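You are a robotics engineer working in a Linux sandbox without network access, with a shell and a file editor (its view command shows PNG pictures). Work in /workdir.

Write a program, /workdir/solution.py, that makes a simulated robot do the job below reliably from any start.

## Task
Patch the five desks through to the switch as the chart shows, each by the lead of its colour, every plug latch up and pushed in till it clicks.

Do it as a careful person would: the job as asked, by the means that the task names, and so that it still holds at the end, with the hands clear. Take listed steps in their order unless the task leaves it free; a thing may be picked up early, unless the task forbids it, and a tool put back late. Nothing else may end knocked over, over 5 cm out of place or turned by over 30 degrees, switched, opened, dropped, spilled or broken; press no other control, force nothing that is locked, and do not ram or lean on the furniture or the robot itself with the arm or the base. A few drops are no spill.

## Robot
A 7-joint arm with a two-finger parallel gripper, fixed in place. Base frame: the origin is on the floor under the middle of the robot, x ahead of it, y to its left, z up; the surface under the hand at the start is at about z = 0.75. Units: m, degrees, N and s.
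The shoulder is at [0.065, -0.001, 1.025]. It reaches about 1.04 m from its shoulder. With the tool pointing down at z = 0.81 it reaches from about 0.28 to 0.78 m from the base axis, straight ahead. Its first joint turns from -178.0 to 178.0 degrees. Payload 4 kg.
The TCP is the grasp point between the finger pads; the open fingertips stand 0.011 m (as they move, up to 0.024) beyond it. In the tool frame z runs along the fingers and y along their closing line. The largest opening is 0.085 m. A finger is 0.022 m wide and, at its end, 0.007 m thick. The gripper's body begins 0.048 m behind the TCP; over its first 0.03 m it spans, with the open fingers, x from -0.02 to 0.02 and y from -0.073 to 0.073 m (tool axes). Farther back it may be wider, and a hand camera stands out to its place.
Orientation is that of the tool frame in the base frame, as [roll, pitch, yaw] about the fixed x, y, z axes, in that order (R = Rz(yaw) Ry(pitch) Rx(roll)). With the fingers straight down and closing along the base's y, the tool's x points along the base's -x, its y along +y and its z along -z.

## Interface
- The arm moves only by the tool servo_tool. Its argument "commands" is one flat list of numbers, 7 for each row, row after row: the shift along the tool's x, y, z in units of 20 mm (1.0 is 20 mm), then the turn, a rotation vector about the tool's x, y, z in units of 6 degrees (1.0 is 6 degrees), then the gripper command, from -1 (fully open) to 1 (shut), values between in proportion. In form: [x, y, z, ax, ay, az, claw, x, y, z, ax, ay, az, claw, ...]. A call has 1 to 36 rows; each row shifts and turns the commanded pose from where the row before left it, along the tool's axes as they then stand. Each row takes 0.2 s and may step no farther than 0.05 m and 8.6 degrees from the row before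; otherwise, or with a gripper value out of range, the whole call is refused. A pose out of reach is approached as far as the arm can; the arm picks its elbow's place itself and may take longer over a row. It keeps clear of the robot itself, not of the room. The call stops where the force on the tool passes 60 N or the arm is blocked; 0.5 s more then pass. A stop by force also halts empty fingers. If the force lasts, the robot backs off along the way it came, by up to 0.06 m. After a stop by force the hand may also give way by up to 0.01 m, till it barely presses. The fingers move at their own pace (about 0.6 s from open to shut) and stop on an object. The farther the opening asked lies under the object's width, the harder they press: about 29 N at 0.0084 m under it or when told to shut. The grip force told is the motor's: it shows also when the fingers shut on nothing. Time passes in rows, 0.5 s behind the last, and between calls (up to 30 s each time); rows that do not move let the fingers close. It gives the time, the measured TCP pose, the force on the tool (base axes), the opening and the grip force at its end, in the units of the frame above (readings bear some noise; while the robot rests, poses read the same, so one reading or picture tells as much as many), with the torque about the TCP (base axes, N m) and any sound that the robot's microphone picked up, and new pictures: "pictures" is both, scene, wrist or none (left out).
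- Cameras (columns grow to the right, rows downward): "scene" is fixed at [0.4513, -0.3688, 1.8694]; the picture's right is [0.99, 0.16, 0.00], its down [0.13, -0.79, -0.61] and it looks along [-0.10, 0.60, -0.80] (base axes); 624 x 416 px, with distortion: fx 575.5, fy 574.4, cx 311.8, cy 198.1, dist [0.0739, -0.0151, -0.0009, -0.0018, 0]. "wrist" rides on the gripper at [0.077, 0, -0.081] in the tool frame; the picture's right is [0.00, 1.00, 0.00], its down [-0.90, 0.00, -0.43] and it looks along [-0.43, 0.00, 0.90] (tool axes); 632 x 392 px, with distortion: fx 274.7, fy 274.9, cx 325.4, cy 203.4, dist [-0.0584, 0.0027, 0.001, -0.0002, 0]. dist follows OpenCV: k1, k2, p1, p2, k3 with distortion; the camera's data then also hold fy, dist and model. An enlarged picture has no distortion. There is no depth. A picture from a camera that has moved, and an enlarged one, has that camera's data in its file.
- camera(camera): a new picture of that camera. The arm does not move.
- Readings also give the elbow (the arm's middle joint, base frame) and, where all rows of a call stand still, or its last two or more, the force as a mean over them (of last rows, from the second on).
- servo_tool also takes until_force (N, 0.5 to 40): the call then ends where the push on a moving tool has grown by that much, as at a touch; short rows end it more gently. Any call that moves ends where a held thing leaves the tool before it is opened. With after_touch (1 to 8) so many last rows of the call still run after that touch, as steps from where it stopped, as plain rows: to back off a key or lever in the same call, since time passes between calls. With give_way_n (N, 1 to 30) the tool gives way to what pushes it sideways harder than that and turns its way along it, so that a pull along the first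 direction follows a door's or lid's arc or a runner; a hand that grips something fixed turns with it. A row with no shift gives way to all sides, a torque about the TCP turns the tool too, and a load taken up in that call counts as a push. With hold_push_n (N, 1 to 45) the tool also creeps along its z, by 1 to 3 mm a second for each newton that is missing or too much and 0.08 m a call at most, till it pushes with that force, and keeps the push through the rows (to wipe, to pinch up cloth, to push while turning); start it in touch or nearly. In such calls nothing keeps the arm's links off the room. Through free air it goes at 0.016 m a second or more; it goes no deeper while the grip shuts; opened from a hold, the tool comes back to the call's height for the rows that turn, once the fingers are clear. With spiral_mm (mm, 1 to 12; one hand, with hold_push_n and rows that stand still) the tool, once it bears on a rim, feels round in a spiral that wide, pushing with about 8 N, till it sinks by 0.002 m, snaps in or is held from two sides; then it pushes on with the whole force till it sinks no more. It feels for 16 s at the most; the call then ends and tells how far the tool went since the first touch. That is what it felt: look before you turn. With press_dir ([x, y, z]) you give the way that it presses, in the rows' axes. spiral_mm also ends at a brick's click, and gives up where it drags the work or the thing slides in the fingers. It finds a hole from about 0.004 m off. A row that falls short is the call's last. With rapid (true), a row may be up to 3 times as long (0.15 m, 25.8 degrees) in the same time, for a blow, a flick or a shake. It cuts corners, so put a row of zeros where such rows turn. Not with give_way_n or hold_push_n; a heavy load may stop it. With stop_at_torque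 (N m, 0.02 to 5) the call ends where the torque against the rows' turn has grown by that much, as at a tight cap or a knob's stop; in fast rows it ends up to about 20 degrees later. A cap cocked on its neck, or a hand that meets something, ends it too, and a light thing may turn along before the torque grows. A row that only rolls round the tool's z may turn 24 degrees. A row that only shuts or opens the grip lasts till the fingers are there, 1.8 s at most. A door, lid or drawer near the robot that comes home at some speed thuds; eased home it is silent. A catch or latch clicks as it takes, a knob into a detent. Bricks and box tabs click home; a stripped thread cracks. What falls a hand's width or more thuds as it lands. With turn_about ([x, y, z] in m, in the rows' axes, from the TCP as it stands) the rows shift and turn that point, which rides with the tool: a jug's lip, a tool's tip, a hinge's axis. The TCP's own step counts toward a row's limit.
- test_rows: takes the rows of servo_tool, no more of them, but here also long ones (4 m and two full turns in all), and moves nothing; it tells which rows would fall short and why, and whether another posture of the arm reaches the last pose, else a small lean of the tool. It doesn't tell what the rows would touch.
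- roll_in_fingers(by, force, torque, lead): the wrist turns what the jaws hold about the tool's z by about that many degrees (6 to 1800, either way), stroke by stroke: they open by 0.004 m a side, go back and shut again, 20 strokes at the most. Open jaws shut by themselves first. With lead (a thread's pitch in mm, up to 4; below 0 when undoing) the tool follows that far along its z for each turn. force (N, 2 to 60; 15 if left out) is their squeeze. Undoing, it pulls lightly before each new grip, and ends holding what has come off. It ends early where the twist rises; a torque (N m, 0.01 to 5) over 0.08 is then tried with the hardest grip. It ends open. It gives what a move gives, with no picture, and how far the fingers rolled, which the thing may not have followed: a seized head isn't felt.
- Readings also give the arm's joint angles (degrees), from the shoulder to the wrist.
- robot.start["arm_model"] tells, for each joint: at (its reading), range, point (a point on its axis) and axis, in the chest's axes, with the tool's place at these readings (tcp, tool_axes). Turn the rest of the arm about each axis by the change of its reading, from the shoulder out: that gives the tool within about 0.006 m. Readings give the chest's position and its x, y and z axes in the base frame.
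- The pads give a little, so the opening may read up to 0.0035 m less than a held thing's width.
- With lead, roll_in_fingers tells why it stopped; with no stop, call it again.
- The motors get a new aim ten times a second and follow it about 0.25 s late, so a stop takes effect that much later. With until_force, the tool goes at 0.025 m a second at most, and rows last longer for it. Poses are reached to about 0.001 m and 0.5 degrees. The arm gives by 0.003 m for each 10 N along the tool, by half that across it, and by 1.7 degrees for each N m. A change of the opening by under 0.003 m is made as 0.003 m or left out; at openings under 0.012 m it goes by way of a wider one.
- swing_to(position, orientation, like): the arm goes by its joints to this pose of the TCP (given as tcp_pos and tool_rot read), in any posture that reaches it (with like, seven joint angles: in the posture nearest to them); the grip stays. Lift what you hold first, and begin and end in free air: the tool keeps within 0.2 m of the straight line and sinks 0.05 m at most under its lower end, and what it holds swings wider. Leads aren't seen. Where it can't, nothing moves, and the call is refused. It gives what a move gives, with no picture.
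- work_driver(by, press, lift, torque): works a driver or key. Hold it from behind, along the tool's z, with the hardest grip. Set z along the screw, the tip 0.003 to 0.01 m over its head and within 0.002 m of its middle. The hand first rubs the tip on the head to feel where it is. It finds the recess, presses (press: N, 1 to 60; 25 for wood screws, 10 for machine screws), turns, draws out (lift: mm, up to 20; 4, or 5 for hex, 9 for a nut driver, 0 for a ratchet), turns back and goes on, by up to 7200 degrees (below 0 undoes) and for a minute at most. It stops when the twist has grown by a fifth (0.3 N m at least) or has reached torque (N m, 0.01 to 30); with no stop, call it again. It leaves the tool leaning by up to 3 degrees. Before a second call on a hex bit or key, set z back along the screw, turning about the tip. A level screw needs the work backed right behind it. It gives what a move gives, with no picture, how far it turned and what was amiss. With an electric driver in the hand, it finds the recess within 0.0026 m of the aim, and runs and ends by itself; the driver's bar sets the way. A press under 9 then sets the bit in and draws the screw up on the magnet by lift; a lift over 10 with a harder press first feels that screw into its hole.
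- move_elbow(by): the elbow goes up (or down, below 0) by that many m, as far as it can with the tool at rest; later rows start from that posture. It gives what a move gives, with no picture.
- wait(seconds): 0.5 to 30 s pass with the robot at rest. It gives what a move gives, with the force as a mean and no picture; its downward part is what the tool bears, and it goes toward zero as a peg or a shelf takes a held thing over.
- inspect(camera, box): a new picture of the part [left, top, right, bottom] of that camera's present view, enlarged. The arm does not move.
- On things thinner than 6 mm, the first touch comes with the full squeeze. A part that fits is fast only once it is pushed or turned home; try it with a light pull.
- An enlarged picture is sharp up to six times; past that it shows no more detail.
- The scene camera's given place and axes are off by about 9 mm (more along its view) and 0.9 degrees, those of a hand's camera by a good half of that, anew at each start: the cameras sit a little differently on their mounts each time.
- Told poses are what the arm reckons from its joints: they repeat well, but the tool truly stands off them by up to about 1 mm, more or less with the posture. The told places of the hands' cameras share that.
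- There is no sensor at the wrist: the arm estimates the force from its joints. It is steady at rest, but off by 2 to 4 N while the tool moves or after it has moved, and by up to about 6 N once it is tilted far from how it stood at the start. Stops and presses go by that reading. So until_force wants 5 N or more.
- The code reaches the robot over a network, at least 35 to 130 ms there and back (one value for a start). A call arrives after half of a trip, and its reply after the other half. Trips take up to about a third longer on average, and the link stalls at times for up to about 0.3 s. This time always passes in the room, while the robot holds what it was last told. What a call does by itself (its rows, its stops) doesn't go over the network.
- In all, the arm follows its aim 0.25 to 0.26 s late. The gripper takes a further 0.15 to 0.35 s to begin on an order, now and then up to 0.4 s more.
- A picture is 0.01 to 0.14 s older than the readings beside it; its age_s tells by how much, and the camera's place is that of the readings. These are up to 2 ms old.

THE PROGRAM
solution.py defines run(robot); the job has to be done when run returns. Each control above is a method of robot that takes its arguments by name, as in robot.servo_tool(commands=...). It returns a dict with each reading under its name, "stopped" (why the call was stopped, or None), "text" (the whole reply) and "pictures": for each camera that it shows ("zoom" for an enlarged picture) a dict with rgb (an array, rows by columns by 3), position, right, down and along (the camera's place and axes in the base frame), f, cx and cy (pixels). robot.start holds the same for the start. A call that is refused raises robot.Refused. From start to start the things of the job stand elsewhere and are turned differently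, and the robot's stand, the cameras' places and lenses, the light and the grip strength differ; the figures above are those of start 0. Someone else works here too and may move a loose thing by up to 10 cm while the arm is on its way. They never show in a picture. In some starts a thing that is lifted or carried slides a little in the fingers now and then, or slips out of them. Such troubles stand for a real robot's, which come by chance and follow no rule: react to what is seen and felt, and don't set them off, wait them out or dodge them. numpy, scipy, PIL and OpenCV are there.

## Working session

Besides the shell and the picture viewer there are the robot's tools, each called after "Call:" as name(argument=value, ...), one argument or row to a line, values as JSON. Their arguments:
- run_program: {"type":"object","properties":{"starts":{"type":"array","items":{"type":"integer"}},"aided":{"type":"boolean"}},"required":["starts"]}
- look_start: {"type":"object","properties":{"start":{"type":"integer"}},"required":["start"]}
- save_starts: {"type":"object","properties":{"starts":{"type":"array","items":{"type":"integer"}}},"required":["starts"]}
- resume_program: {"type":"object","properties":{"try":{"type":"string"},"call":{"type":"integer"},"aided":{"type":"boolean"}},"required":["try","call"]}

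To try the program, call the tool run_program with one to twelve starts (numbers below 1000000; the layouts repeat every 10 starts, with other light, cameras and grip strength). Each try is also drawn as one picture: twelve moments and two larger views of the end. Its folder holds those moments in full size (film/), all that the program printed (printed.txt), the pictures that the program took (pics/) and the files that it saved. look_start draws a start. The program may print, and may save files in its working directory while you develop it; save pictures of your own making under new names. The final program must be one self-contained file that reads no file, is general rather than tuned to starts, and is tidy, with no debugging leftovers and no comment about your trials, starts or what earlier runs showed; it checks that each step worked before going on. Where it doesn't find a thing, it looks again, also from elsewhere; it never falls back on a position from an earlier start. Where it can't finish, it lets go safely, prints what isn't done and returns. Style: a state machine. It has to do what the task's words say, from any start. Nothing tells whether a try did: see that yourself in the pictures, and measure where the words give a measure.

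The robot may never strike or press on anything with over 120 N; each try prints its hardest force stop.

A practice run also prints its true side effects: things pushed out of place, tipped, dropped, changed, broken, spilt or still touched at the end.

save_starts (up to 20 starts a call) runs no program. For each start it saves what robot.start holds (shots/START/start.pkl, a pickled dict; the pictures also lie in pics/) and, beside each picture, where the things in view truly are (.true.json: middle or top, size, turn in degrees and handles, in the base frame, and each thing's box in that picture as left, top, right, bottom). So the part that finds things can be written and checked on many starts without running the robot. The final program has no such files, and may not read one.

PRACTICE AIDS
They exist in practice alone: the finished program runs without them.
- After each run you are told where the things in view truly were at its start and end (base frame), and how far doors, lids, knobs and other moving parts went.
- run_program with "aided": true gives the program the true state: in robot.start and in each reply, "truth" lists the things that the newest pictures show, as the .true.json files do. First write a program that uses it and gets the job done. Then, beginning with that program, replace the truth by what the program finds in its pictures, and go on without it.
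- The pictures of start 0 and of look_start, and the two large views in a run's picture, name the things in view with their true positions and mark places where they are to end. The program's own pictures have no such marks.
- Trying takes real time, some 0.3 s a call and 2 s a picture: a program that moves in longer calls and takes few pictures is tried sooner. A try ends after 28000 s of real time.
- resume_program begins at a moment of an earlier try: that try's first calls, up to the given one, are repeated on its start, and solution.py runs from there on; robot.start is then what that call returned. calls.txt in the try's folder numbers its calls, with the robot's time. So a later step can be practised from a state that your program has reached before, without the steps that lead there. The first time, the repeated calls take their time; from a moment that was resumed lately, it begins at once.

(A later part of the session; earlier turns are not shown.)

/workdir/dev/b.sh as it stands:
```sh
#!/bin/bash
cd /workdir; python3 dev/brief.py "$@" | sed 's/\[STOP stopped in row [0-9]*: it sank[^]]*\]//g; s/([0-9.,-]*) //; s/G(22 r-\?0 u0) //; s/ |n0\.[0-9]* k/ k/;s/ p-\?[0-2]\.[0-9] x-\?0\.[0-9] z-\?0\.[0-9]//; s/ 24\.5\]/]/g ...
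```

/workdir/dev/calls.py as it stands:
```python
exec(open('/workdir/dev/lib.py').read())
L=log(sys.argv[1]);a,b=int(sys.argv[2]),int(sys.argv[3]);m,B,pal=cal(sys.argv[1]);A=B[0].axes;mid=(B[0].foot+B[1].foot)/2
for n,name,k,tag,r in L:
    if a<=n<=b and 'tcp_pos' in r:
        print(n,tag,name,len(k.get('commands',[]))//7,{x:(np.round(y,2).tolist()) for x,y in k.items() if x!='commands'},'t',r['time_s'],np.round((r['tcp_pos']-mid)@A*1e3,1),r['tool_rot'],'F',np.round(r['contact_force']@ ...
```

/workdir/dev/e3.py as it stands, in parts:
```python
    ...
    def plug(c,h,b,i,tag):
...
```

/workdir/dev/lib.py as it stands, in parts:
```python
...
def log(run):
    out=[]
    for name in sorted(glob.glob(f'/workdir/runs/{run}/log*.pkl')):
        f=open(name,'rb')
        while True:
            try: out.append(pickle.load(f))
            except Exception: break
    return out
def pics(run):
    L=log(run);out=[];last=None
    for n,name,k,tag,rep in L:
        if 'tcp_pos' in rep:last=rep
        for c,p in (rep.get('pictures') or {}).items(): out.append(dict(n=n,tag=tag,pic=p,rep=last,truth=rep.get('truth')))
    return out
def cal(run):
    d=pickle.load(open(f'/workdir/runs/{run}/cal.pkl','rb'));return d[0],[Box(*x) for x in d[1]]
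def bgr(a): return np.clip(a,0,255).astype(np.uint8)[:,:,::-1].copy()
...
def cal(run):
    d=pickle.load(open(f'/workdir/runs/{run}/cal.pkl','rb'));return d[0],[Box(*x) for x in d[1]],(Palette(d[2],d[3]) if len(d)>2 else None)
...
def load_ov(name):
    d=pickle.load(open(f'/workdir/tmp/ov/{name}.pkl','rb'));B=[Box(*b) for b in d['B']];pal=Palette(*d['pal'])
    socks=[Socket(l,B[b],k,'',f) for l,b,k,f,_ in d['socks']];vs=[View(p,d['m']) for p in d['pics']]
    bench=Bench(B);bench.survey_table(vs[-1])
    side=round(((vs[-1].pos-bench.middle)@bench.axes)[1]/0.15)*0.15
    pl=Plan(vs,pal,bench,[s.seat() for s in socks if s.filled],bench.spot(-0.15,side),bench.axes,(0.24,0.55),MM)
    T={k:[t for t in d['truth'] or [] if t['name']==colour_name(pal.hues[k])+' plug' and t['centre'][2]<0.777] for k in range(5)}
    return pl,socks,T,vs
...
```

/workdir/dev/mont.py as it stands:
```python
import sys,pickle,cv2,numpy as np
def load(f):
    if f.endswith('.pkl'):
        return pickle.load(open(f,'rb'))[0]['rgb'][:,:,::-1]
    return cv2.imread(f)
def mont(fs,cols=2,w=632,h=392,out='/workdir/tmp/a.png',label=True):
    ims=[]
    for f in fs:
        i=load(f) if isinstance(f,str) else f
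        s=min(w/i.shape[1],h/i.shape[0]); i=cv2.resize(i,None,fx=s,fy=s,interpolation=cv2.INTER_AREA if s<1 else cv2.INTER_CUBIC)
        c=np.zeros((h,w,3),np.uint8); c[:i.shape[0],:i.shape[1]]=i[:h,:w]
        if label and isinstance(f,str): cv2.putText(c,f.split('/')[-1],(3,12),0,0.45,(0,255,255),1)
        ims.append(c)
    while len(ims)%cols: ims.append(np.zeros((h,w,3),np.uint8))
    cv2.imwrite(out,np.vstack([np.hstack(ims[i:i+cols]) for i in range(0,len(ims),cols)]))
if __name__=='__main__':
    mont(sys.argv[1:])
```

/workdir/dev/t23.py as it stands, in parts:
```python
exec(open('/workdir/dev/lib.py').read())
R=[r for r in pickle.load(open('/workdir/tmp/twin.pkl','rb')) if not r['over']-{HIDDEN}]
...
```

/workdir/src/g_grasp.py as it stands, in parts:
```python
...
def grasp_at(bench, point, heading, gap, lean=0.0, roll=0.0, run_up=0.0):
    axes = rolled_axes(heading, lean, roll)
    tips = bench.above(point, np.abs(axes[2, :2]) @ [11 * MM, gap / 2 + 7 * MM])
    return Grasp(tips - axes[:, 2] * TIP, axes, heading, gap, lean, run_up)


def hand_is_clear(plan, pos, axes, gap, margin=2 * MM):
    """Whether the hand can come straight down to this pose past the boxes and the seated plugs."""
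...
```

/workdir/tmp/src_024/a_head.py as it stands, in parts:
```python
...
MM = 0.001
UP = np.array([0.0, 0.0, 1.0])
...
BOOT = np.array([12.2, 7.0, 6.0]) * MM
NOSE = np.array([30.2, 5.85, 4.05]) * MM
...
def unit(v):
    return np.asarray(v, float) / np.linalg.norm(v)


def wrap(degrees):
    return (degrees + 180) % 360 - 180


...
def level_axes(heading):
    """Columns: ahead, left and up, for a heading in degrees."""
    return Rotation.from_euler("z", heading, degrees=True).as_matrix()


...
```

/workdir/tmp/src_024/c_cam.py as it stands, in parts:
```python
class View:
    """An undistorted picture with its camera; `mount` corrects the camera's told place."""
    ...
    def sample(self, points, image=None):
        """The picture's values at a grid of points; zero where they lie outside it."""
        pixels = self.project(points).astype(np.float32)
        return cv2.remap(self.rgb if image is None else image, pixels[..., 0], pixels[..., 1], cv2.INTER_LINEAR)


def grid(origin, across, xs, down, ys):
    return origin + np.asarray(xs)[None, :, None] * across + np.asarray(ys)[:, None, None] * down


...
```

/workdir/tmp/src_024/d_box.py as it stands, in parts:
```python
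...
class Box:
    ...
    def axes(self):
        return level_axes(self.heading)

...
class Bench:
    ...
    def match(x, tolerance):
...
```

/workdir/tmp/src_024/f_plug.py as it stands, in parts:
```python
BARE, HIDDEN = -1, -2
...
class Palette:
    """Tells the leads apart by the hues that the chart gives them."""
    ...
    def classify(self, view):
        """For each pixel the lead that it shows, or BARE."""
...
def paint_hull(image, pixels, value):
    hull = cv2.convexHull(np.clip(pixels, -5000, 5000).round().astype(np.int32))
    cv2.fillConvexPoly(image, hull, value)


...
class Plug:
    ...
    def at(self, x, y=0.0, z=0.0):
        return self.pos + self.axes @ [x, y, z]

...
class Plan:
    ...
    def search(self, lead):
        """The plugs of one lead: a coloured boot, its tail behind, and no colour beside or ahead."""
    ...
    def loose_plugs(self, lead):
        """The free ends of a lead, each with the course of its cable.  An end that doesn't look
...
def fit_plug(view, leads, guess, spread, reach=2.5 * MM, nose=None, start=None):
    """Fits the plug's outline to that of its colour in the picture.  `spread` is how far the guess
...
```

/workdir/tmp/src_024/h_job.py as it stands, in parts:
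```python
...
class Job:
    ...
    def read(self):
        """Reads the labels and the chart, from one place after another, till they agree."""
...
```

```bash
cd /workdir && cat > dev/t24.py <<'E'
# caches close looks with a poor notch (and some good ones) -> tmp/rolled.pkl
exec(open('/workdir/dev/lib.py').read())
import re,os,random
out=[]
for d in sorted(glob.glob('/workdir/runs/0[12]*')):
    run=os.path.basename(d)
    if run<'012' or not os.path.exists(d+'/notes.txt'): continue
    want={}
    for l in open(d+'/notes.txt'):
        m=re.match(r'\s+\[(\d+)\] near P(\d)\(([-\d.]+),([-\d.]+),([-\d.]+) y([-\d.]+) p([-\d.]+) r([-\d.]+) s([\d.]+)\) notch ([-\d.]+) covered (\w+)',l)
        if m and (float(m[10])<0.0013 or random.random()<0.12): want[int(m[1])]=m
    if not want: continue
    try: P=pics(run);mt,B,pal=cal(run)
    except Exception: continue
    for p in P:
        if p['n'] in want and p['tag']=='INSPECT':
            m=want[p['n']];out.append(dict(name=run[1:3]+':'+run[9:]+':'+str(p['n']),pic=p['pic'],m=mt,pal=(pal.white,pal.hues),lead=int(m[2]),pos=np.array([float(m[i]) for i in(3,4,5)]),h=float(m[6]),score=float(m[9]),notch=float(m[10]),cov=m[11]=='True',truth=p['truth']))
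pickle.dump(out,open('/workdir/tmp/rolled.pkl','wb'));print(len(out),sum(o['notch']<0.0013 for o in out))
E
python3 dev/t24.py; cat > dev/t25.py <<'E'
exec(open('/workdir/dev/lib.py').read())
R=[o for o in pickle.load(open('/workdir/tmp/rolled.pkl','rb')) if o['notch']<0.0013 and not o['cov']];print(len(R));ims=[]
for i,o in enumerate(R):
    v=View(o['pic'],o['m']);A=level_axes(o['h']);g=grid(o['pos']+UP*0.003,-A[:,1],np.arange(-0.014,0.014,0.00025),-A[:,0],np.arange(-0.034,0.016,0.00025))
    im=bgr(v.sample(g)*1.2);cv2.putText(im,f"{i} {o['notch']*1e3:.1f}",(2,12),0,0.45,(0,0,0),1);ims.append(im)
mont(ims[:84],14,112,200)
E
python3 dev/t25.py
```

```text
268 177
141
```

View /workdir/tmp/a.png

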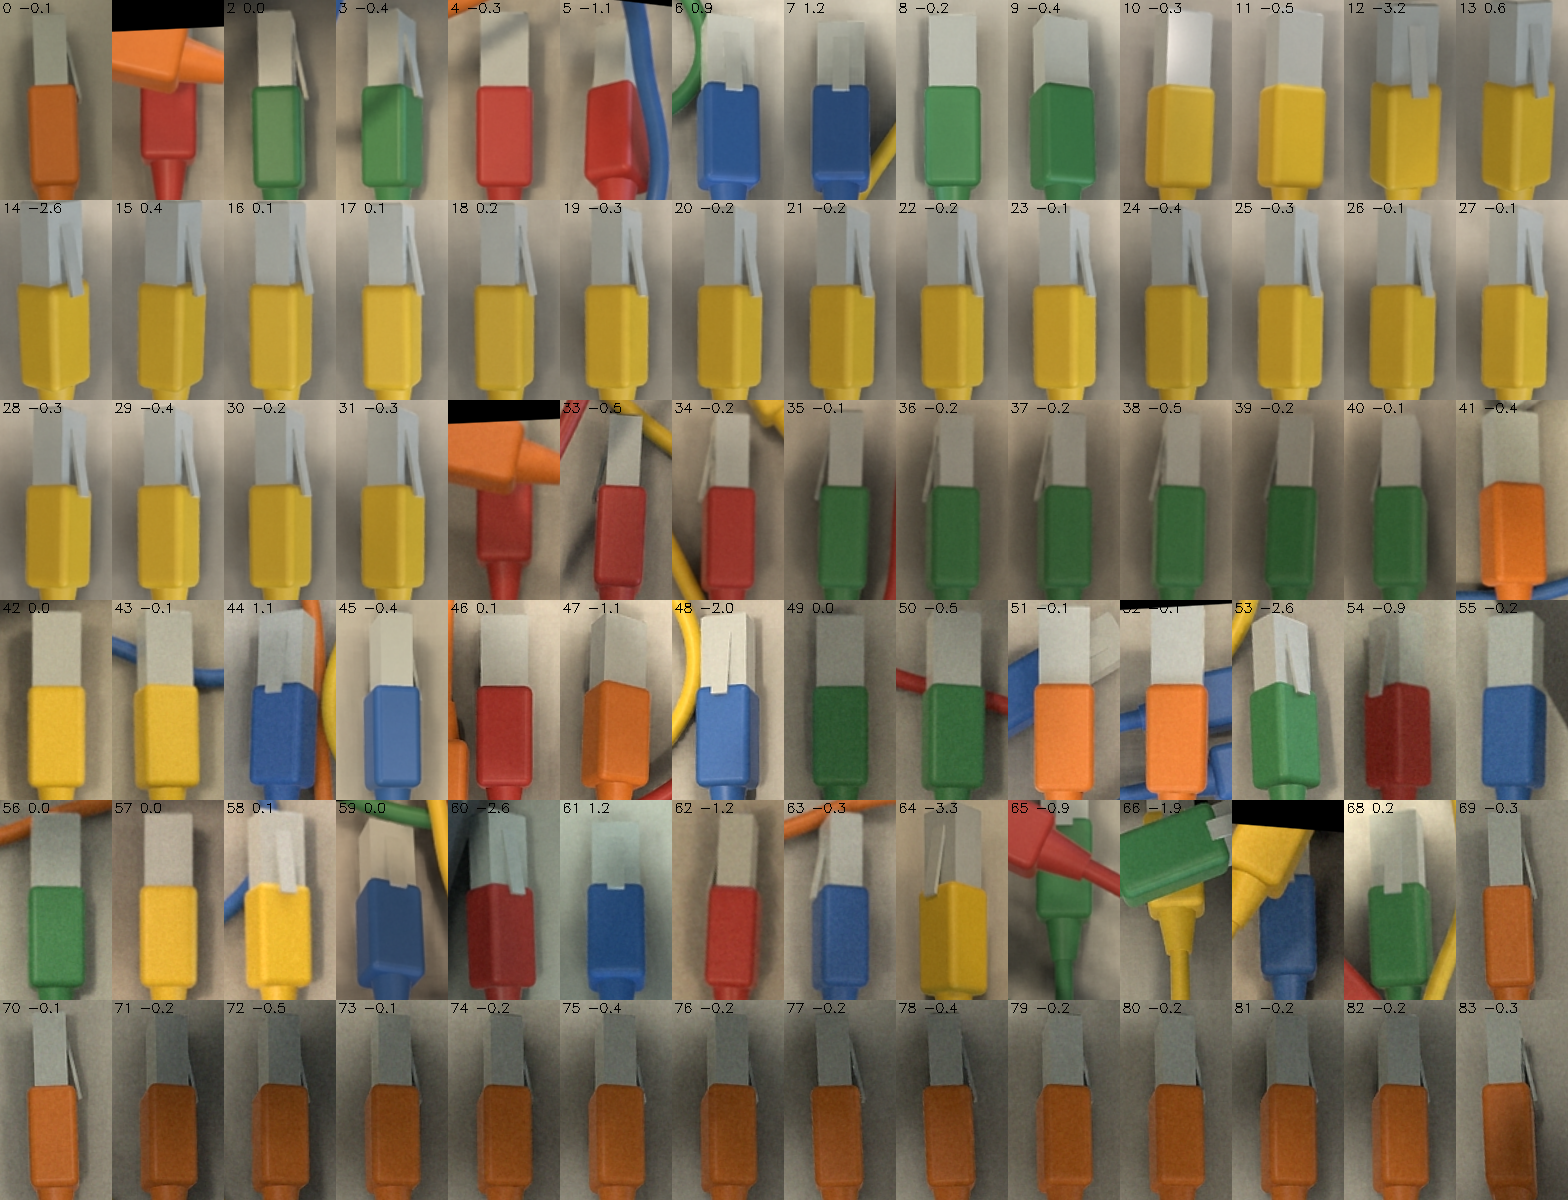

